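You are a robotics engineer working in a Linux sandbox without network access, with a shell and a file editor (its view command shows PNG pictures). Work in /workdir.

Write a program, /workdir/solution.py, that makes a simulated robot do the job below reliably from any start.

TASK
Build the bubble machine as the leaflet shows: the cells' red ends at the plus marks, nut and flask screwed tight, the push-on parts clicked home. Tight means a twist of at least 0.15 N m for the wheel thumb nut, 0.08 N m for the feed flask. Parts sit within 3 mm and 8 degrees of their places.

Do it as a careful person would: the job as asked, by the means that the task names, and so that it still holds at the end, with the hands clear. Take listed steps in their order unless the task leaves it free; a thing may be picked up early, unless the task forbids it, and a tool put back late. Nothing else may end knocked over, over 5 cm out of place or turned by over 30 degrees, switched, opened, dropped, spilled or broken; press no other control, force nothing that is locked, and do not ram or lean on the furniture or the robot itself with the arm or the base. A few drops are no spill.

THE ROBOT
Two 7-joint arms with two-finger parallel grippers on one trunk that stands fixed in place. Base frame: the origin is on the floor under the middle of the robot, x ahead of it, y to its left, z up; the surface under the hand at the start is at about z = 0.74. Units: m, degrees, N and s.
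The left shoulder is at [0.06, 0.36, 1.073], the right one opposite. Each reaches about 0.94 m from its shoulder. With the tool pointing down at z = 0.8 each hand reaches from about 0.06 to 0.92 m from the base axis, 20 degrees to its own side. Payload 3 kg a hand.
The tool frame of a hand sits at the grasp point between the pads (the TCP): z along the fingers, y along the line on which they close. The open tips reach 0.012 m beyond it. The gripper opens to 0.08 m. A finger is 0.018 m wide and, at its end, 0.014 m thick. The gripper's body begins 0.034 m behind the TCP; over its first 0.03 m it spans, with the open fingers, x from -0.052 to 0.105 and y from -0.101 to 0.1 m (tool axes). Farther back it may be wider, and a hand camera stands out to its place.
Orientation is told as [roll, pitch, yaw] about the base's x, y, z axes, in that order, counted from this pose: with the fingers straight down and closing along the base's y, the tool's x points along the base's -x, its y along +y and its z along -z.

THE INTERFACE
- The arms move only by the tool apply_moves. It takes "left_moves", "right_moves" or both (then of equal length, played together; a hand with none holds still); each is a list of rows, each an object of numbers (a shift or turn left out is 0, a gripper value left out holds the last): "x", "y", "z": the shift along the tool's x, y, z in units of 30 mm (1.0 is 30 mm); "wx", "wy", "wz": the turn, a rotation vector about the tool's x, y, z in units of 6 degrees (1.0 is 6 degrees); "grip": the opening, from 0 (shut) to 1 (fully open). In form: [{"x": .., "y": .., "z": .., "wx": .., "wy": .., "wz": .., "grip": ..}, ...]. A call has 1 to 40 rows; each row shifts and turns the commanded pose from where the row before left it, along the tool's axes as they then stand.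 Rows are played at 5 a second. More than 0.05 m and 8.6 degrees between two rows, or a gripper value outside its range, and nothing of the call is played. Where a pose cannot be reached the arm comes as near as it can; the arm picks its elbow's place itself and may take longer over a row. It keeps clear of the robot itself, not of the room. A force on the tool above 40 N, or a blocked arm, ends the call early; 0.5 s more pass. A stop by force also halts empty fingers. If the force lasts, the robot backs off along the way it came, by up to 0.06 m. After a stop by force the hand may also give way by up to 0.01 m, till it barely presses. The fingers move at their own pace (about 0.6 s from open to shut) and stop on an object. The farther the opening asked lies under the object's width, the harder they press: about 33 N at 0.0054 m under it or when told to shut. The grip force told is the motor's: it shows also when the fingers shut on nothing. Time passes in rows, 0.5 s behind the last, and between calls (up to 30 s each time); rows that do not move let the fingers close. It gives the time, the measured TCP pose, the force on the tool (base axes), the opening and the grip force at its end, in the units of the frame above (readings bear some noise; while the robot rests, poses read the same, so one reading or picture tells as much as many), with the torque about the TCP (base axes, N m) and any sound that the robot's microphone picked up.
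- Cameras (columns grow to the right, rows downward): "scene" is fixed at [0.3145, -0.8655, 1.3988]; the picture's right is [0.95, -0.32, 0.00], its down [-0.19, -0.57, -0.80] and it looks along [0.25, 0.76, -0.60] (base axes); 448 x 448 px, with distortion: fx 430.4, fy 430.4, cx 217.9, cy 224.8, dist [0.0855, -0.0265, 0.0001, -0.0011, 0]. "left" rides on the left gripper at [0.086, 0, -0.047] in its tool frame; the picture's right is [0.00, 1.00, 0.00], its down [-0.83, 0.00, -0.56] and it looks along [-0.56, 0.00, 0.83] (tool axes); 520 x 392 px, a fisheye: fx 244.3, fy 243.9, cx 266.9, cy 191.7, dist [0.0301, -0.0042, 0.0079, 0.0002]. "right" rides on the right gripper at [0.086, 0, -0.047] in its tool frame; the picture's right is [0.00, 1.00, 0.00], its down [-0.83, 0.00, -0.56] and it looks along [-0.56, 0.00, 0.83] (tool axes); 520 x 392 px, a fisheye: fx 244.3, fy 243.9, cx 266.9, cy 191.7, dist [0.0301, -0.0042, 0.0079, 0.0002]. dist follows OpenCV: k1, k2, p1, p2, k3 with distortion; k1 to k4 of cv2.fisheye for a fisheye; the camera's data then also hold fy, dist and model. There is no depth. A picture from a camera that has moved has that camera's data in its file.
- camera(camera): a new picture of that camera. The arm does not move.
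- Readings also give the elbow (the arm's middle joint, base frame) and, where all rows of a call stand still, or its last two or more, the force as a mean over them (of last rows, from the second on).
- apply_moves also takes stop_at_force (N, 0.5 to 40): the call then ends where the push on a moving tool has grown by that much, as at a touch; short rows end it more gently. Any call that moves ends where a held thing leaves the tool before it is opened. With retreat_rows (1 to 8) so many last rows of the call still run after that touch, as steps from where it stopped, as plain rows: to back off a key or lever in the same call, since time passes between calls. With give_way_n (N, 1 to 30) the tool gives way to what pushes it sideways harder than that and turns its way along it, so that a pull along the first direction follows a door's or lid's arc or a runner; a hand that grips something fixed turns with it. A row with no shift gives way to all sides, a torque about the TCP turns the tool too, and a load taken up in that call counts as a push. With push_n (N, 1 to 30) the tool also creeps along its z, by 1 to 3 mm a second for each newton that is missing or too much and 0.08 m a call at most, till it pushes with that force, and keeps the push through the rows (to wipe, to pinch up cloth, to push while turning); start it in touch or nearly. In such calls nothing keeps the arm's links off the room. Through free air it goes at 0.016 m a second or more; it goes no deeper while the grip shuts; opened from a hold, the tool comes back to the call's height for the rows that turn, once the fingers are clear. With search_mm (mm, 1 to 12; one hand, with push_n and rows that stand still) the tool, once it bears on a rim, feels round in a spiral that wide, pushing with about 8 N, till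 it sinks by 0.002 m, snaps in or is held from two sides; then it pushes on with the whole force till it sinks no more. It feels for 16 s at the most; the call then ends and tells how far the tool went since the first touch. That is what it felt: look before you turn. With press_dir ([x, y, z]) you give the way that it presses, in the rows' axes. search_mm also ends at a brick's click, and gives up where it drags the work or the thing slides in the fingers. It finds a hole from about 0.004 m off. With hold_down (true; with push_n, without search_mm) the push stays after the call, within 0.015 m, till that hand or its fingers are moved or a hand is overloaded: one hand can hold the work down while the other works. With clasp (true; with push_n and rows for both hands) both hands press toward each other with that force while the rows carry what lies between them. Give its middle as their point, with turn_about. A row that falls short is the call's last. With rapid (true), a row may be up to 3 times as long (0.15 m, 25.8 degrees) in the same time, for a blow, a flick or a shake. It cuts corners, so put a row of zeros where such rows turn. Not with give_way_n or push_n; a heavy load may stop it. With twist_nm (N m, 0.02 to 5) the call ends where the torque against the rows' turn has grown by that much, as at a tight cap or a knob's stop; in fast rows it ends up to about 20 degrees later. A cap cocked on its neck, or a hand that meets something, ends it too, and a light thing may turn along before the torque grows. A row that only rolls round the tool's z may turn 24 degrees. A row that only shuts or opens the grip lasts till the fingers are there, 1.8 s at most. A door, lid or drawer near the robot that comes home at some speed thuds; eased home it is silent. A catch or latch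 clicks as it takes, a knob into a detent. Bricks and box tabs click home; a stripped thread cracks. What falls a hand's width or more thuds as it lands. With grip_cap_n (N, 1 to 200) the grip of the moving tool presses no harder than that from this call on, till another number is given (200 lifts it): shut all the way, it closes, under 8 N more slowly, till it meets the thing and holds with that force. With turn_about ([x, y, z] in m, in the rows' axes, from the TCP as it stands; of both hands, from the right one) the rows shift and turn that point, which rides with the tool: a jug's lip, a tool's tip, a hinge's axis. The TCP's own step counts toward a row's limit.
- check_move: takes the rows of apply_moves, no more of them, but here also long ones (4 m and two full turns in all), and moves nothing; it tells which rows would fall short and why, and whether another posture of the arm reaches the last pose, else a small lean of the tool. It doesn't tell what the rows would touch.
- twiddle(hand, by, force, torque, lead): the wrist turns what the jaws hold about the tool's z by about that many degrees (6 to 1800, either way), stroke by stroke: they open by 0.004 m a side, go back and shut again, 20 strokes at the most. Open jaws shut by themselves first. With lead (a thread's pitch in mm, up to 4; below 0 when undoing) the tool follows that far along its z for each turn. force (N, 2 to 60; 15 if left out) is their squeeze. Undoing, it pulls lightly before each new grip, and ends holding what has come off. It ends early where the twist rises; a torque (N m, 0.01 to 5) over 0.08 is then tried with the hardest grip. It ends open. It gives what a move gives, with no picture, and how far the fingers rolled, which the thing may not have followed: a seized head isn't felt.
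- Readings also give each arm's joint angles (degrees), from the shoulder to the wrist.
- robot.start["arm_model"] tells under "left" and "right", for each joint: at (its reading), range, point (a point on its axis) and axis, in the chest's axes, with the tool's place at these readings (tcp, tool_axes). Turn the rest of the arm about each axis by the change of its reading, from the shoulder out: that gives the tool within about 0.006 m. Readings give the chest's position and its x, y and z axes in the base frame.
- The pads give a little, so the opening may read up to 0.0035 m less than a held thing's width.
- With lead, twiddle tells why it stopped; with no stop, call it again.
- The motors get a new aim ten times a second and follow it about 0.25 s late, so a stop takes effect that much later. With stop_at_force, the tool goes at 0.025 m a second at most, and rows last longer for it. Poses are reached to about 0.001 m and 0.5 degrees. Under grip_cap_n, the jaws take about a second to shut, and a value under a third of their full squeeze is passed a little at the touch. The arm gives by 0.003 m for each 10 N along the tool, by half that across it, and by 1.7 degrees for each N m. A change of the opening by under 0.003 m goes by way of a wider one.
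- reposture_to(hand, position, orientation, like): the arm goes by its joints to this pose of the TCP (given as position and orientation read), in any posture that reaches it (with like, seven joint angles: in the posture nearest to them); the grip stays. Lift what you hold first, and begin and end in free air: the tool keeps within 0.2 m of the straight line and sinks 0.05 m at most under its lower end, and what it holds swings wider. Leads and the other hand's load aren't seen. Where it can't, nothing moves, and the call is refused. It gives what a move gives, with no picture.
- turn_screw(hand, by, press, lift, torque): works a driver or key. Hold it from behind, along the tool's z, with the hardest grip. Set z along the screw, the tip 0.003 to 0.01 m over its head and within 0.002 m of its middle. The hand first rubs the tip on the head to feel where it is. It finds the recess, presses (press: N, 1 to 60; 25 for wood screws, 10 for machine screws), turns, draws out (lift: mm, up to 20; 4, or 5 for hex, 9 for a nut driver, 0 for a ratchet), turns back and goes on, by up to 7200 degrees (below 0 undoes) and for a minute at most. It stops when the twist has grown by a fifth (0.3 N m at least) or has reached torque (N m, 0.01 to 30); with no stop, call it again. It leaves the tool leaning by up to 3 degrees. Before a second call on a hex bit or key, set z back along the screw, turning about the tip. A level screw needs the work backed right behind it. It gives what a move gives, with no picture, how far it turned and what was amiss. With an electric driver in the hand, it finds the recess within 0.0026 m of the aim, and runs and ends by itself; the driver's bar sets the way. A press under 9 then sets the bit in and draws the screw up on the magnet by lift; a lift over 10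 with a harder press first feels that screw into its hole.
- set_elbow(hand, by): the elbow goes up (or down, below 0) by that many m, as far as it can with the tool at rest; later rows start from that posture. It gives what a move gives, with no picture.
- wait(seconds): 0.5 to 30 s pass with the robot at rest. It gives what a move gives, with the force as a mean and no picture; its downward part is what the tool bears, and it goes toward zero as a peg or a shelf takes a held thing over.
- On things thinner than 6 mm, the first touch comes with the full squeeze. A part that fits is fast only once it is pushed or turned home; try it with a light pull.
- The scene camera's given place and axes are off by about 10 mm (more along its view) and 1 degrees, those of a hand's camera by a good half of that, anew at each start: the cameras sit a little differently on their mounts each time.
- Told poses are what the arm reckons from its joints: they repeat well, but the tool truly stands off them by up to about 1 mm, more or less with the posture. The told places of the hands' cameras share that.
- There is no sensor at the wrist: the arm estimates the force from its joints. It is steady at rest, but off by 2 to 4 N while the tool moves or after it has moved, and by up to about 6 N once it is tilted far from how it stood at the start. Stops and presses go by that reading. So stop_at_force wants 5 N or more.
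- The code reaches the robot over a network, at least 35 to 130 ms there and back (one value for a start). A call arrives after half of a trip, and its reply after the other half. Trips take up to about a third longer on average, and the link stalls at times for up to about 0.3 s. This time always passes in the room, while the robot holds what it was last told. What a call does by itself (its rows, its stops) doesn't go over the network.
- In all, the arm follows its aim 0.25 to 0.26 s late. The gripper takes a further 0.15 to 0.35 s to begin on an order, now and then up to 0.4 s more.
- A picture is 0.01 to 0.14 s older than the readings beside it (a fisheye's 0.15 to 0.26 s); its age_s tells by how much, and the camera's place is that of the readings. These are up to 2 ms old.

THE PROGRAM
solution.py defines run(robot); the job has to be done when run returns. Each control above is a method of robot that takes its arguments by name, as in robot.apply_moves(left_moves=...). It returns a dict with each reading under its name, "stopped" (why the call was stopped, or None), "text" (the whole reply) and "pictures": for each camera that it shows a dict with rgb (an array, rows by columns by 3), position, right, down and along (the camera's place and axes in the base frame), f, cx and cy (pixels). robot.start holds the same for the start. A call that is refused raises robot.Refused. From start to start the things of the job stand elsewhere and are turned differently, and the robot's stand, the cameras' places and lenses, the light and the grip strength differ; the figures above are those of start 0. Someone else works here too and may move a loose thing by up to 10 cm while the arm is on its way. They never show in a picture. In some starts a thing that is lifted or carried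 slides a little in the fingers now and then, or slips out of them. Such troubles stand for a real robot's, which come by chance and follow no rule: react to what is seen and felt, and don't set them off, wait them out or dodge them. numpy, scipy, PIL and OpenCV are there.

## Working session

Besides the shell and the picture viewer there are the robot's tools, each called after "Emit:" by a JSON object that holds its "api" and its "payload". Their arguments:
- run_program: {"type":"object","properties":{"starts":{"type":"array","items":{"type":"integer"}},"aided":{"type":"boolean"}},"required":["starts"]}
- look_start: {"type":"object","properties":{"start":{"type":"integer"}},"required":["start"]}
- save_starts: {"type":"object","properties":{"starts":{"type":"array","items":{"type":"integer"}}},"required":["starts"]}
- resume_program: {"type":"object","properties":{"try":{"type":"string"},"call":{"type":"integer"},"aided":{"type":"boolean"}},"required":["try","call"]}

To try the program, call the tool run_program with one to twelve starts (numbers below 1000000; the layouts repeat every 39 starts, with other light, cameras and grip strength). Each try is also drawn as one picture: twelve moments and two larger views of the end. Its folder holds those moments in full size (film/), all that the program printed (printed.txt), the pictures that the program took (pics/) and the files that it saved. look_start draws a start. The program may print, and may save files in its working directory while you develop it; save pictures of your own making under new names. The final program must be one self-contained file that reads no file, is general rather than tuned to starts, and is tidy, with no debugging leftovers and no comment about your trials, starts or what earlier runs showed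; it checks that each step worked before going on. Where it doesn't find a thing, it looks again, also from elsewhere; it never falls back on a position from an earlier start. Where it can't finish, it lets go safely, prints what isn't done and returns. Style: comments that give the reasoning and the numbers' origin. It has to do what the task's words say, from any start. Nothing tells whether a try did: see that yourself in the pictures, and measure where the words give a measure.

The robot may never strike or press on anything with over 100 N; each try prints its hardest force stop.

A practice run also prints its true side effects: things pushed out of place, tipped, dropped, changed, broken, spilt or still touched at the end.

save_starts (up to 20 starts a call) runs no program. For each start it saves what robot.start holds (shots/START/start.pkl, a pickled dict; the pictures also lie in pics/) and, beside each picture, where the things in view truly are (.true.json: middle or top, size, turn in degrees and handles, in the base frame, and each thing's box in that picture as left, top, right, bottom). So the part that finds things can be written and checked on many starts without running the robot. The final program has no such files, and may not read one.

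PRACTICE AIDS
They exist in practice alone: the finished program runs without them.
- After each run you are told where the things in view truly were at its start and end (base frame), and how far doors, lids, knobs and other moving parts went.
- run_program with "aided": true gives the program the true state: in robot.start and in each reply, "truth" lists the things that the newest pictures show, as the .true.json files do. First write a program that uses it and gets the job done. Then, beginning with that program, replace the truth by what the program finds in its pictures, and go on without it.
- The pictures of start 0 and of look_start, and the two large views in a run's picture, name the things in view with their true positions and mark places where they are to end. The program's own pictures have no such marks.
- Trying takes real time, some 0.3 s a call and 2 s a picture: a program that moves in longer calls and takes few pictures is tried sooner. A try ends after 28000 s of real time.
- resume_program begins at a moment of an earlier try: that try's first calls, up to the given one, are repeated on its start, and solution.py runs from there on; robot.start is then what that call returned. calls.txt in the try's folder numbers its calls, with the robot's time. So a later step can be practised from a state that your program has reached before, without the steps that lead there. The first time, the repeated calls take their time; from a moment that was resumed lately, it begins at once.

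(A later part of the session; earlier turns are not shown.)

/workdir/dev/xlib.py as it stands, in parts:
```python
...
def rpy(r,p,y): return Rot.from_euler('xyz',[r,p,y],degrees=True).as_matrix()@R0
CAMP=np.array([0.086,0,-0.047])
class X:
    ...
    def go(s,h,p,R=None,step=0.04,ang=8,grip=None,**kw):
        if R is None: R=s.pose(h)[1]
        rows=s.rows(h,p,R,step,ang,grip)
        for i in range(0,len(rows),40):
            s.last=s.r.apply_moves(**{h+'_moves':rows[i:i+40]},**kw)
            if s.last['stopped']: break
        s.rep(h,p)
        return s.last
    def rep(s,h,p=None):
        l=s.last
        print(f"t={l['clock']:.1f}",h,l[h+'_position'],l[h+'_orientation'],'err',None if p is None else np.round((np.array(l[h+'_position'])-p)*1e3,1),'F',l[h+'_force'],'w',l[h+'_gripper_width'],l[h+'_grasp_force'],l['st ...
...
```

View /workdir/v/b.png

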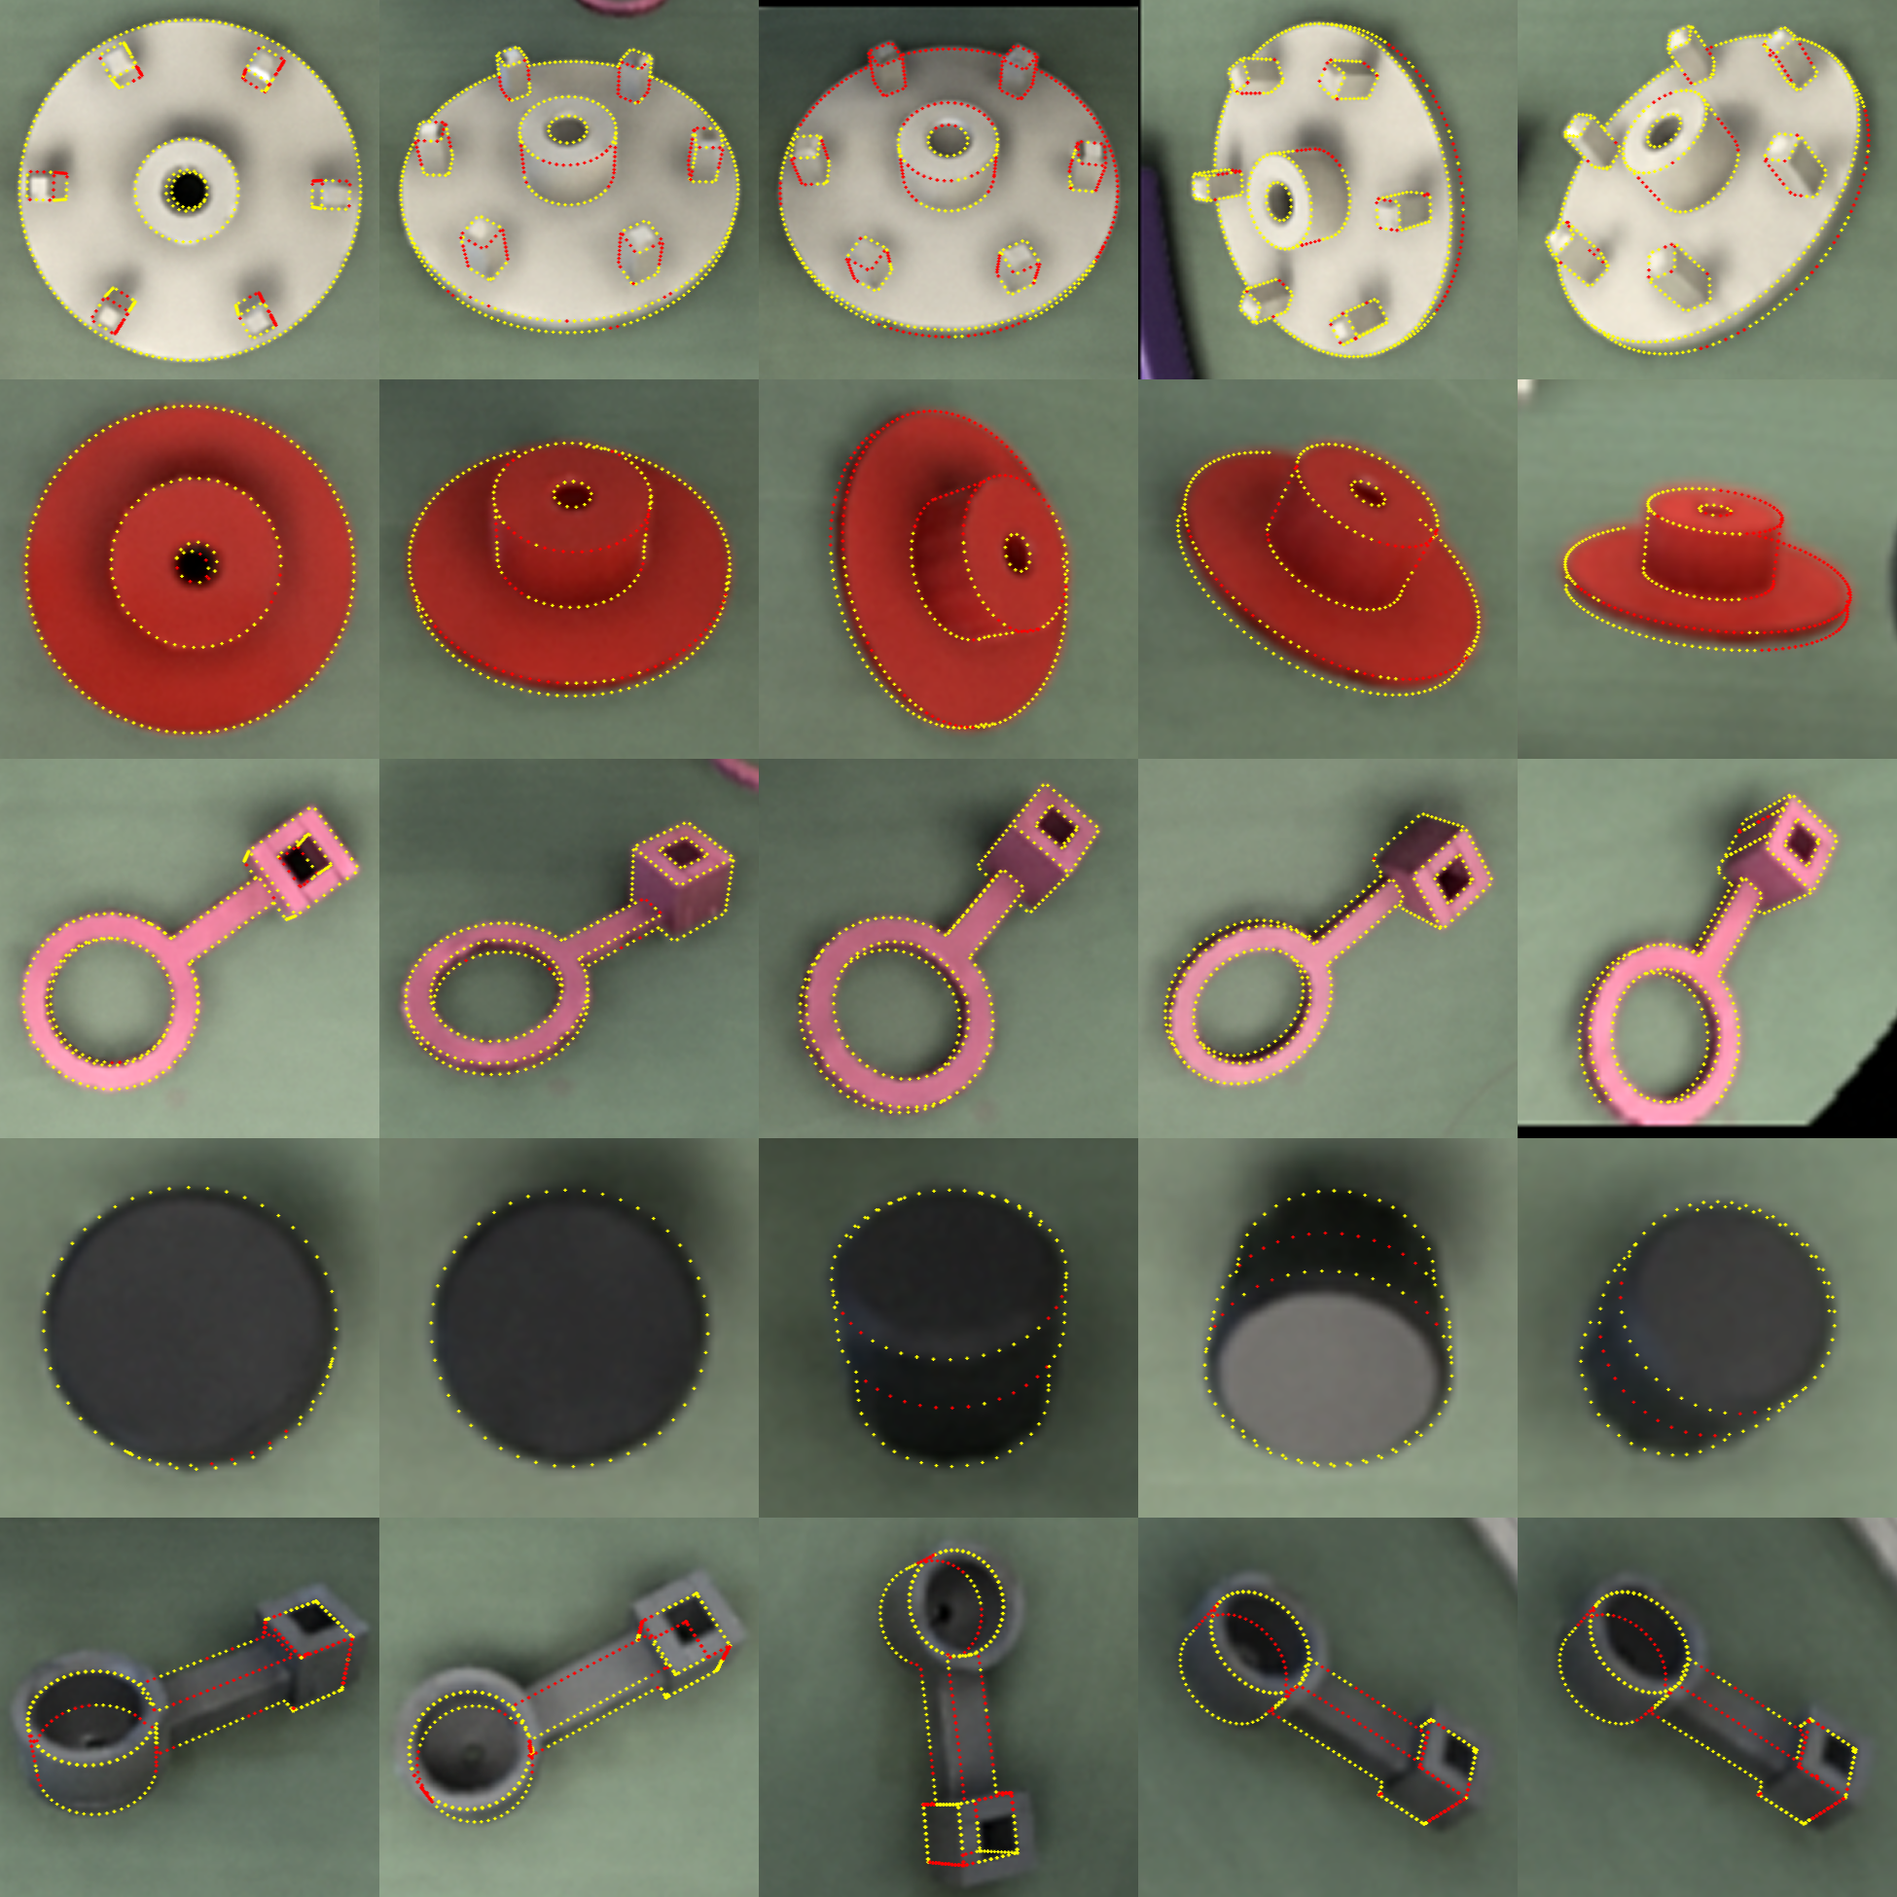

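View /workdir/v/c.png

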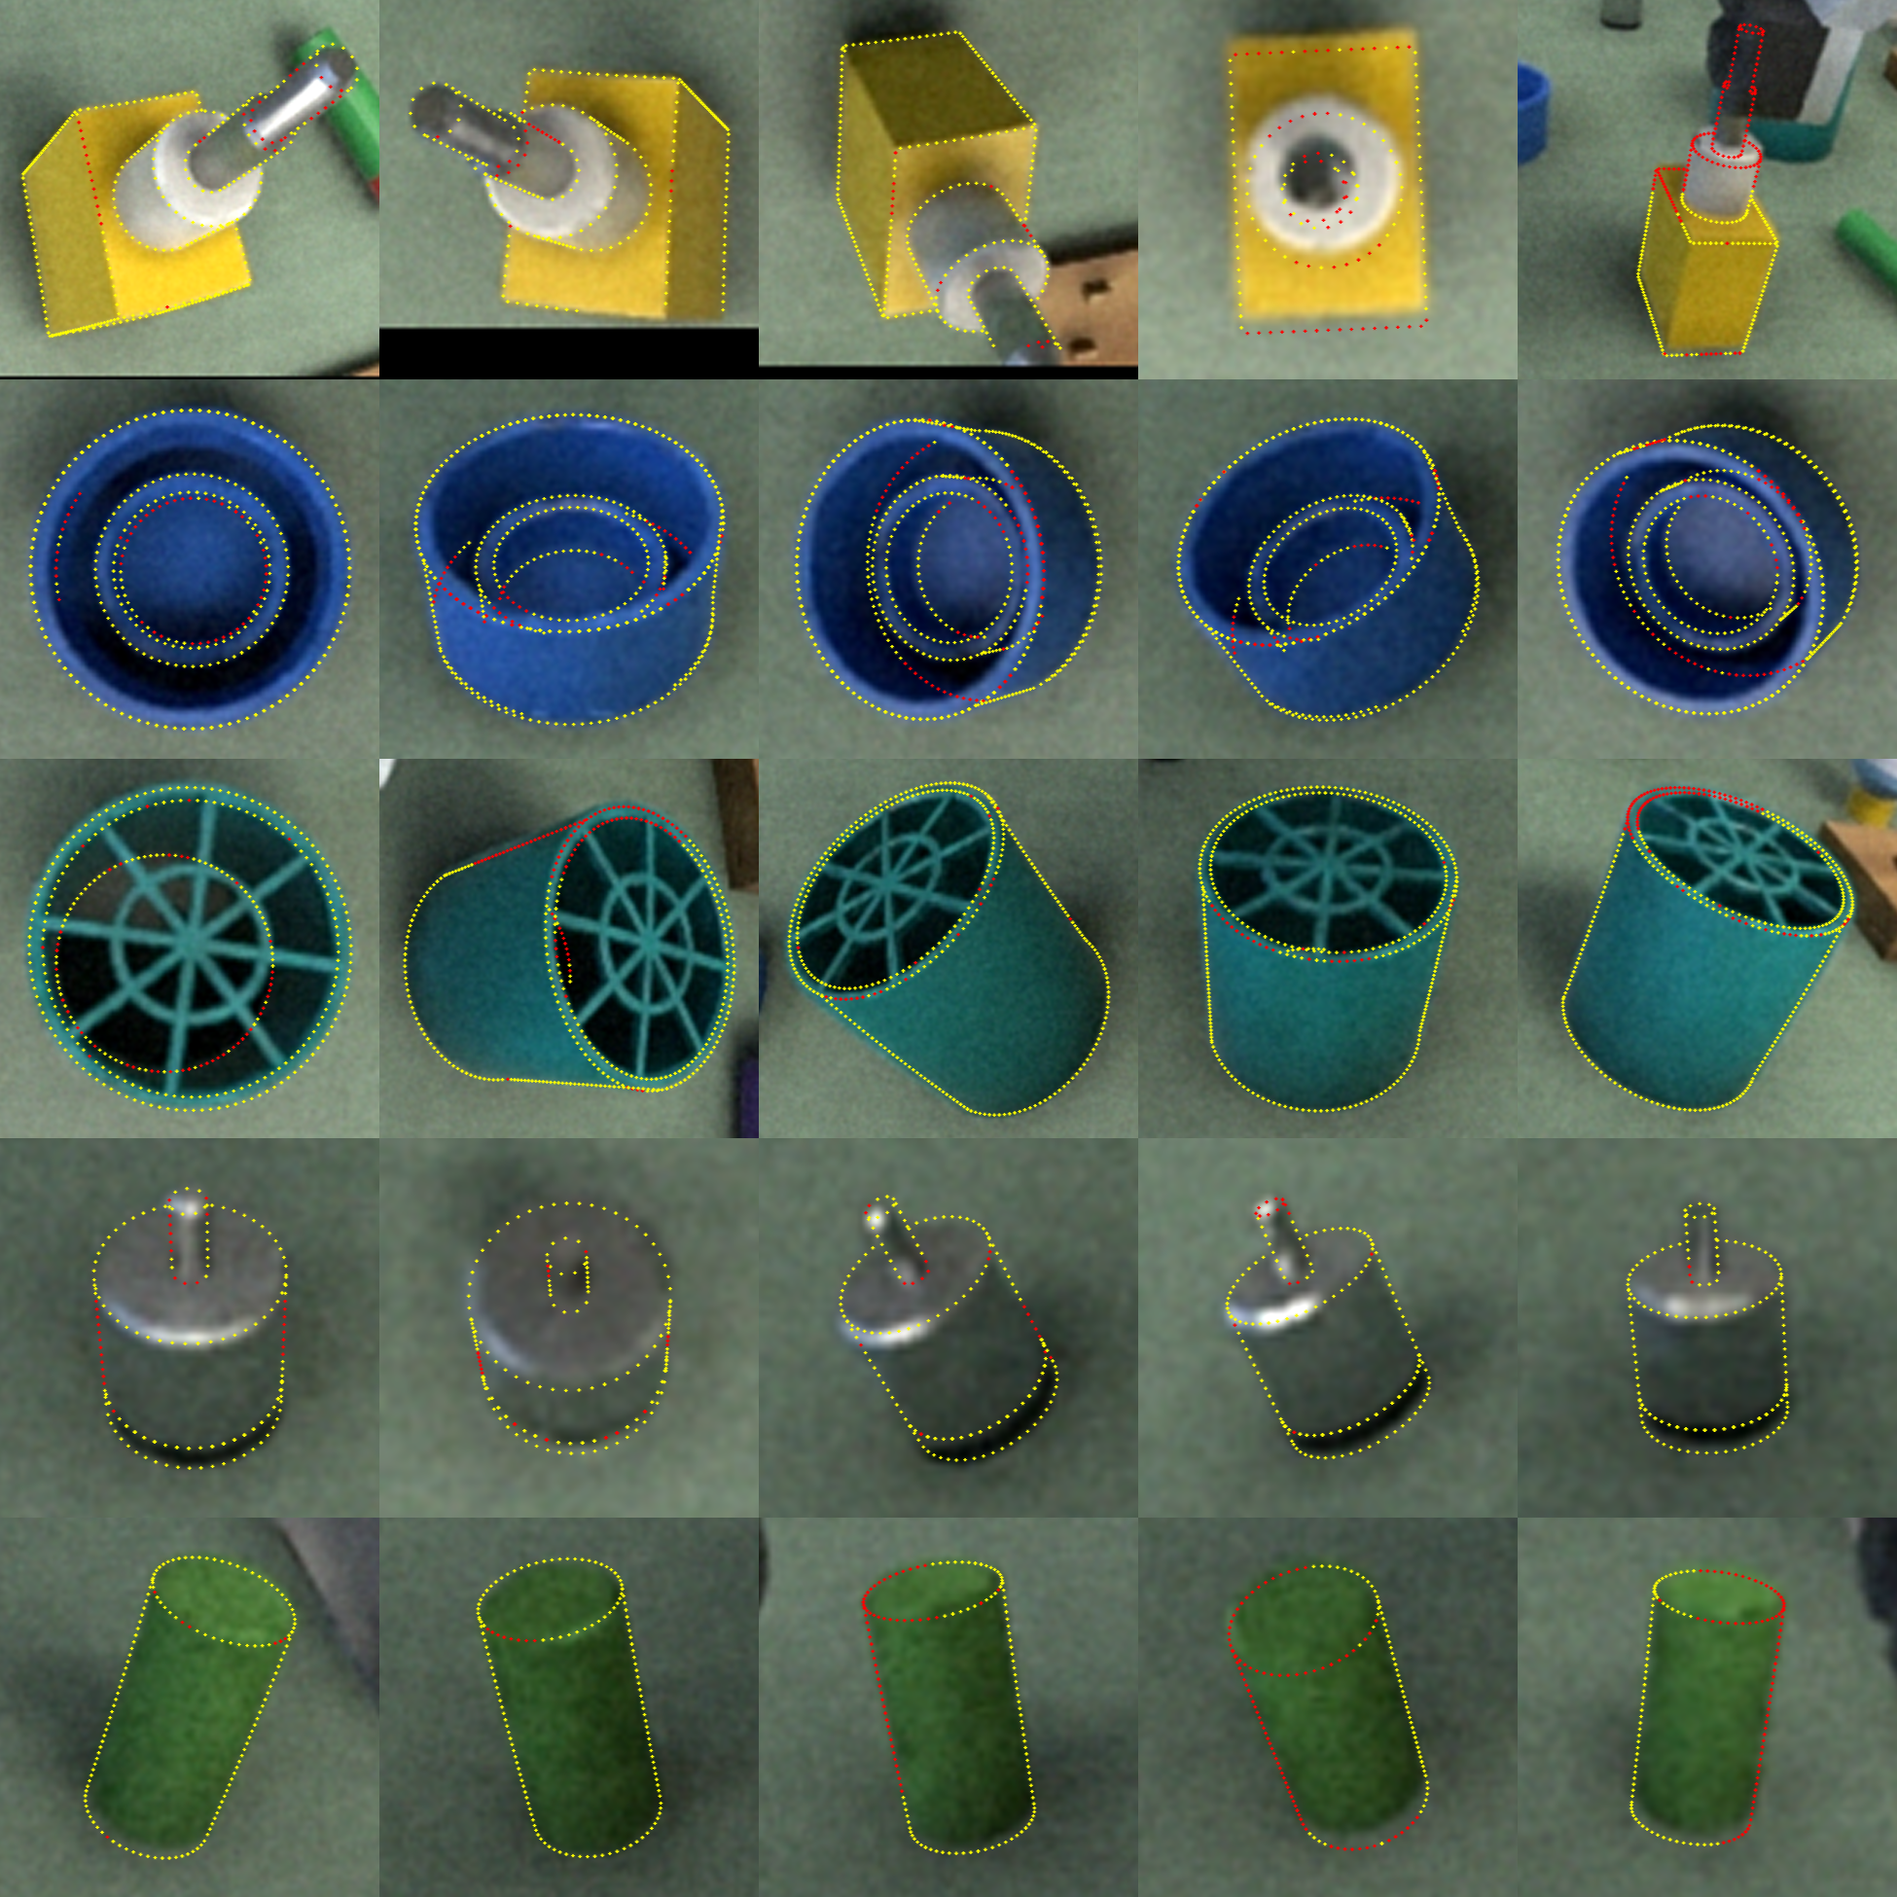

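View /workdir/v/a.png

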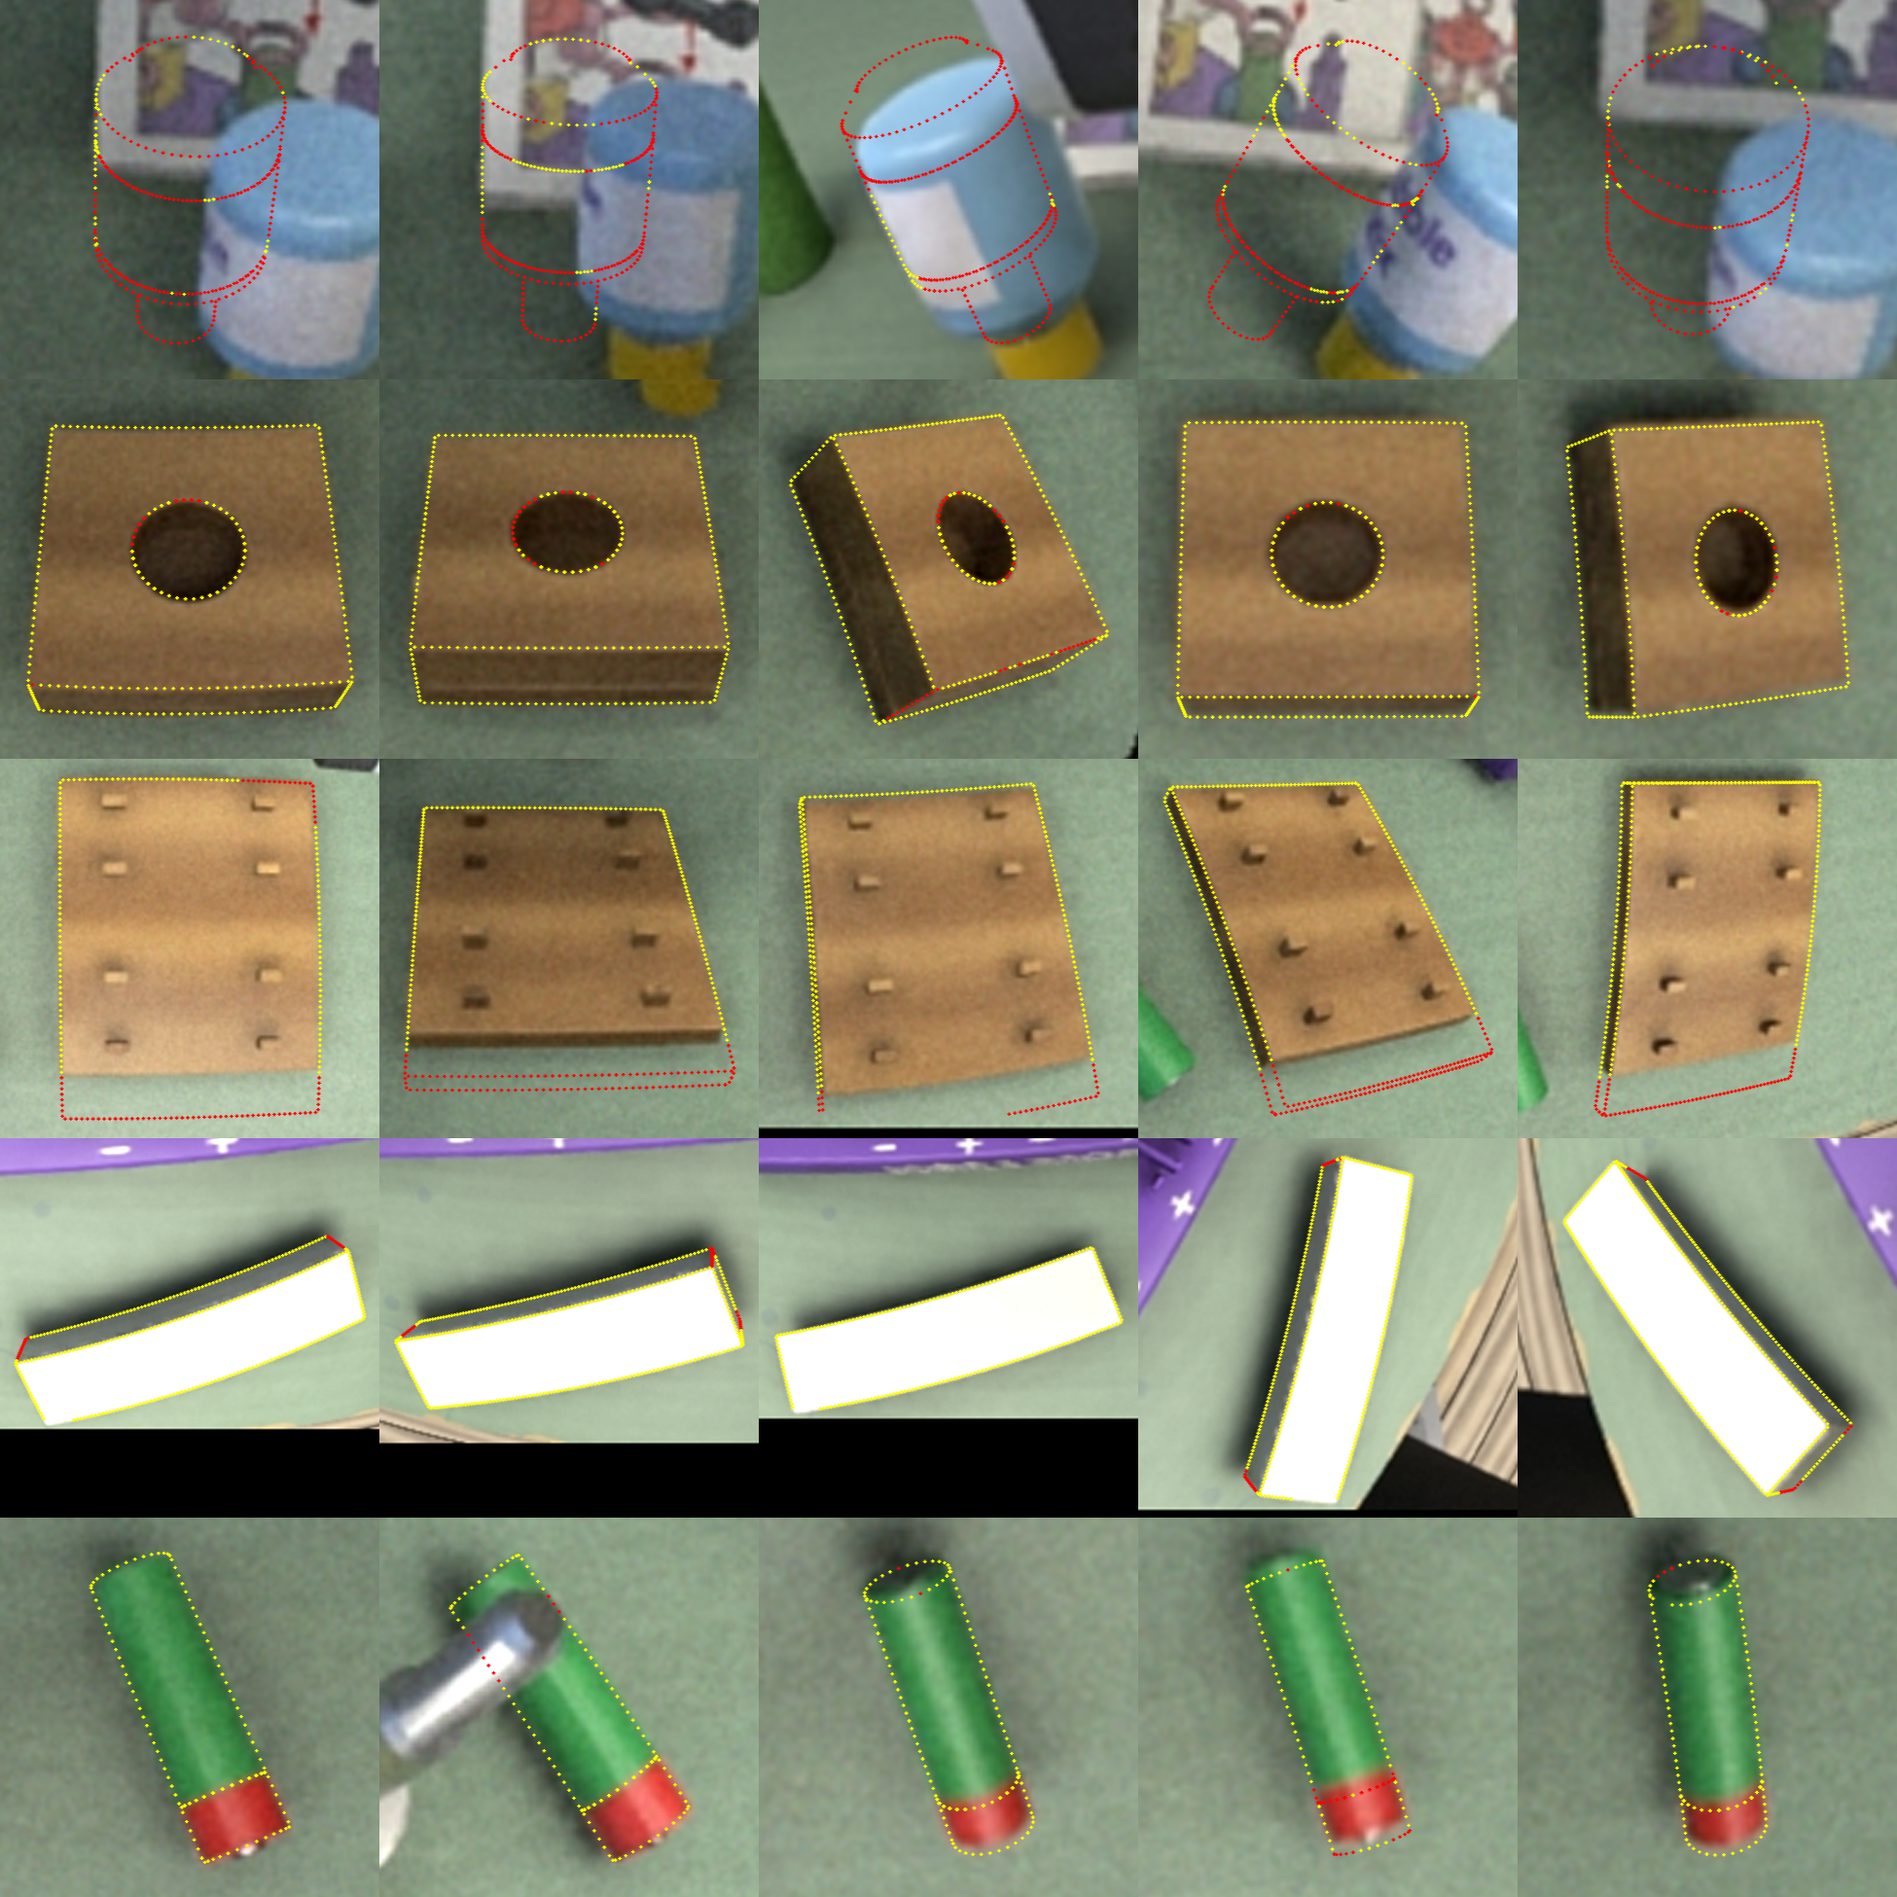

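```bash
cd /workdir; cat > dev/rec.py <<'E'
import pickle as _pk
class Recorder:
    """development only: logs every call and reply"""
    def __init__(s,robot):
        s._r=robot;s.Refused=robot.Refused;s.start=robot.start;s._f=open('log.pkl','wb');s._put('start',{},robot.start)
    def _put(s,name,kw,r):
        r=dict(r)
        if r.get('pictures'): r['pictures']={c:{k:v for k,v in p.items() if k!='rgb'} for c,p in r['pictures'].items()}
        _pk.dump((name,kw,r),s._f);s._f.flush()
    def __getattr__(s,name):
        def call(**kw):
            r=getattr(s._r,name)(**kw);s._put(name,kw,r);return r
        return call
E
cat dev/xlib.py dev/rec.py > solution.py; cat >> solution.py <<'E'
AX=np.array([-0.5635,0,0.826])
def view(x,h,P,d,pitch,yaw,tag,roll=0,grip=None):
    R=Rot.from_euler('z',yaw,degrees=True).as_matrix()@rpy(roll,pitch,0)
    cp=np.array(P)-d*(R@AX);p=cp-R@CAMP
    x.go(h,p,R,grip=grip)
    x.last=x.r.wait(seconds=0.5)
    r=x.r.camera(camera=h)
def run(robot):
    robot=Recorder(robot)
    x=X(robot)
    B=[t for t in robot.start['truth'] if t['name']=='machine base'][0]['centre'];B=np.array([B[0],B[1],.76])
    x.go('left',[0.45,0.5,1.05],rpy(0,0,0))
    for h,s in (('right',1),('left',-1)):
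        for d,pitch,yaw,roll,g in ((0.3,0,0,0,1),(0.23,30,0,0,1),(0.24,10,80,0,1),(0.26,0,160,0,1),(0.24,10,40,20,.5),(0.24,10,-50,0,.2),(0.27,-10,0,-15,1),(0.4,25,0,0,1)):
            view(x,h,B,d,pitch,s*yaw,'base',s*roll,g)
        for dx,dy in ((0,-.25),(0.05,-.1)):
            x.go(h,[B[0]+dx,B[1]+s*dy,.9],rpy(0,0,0));x.last=x.r.wait(seconds=0.5);x.r.camera(camera=h)
        # small steps
        for k in ('x','x','x','x','y','y','y','y','z','z','z','z'):
            x.last=robot.apply_moves(**{h+'_moves':[{k:0.01}]});x.rep(h)
        for k in range(3):
            x.last=robot.apply_moves(**{h+'_moves':[{'x':0}]});x.rep(h)
        x.go(h,[0.45,-s*0.5,1.05],rpy(0,0,0))
E
```

```text
(no output)
```

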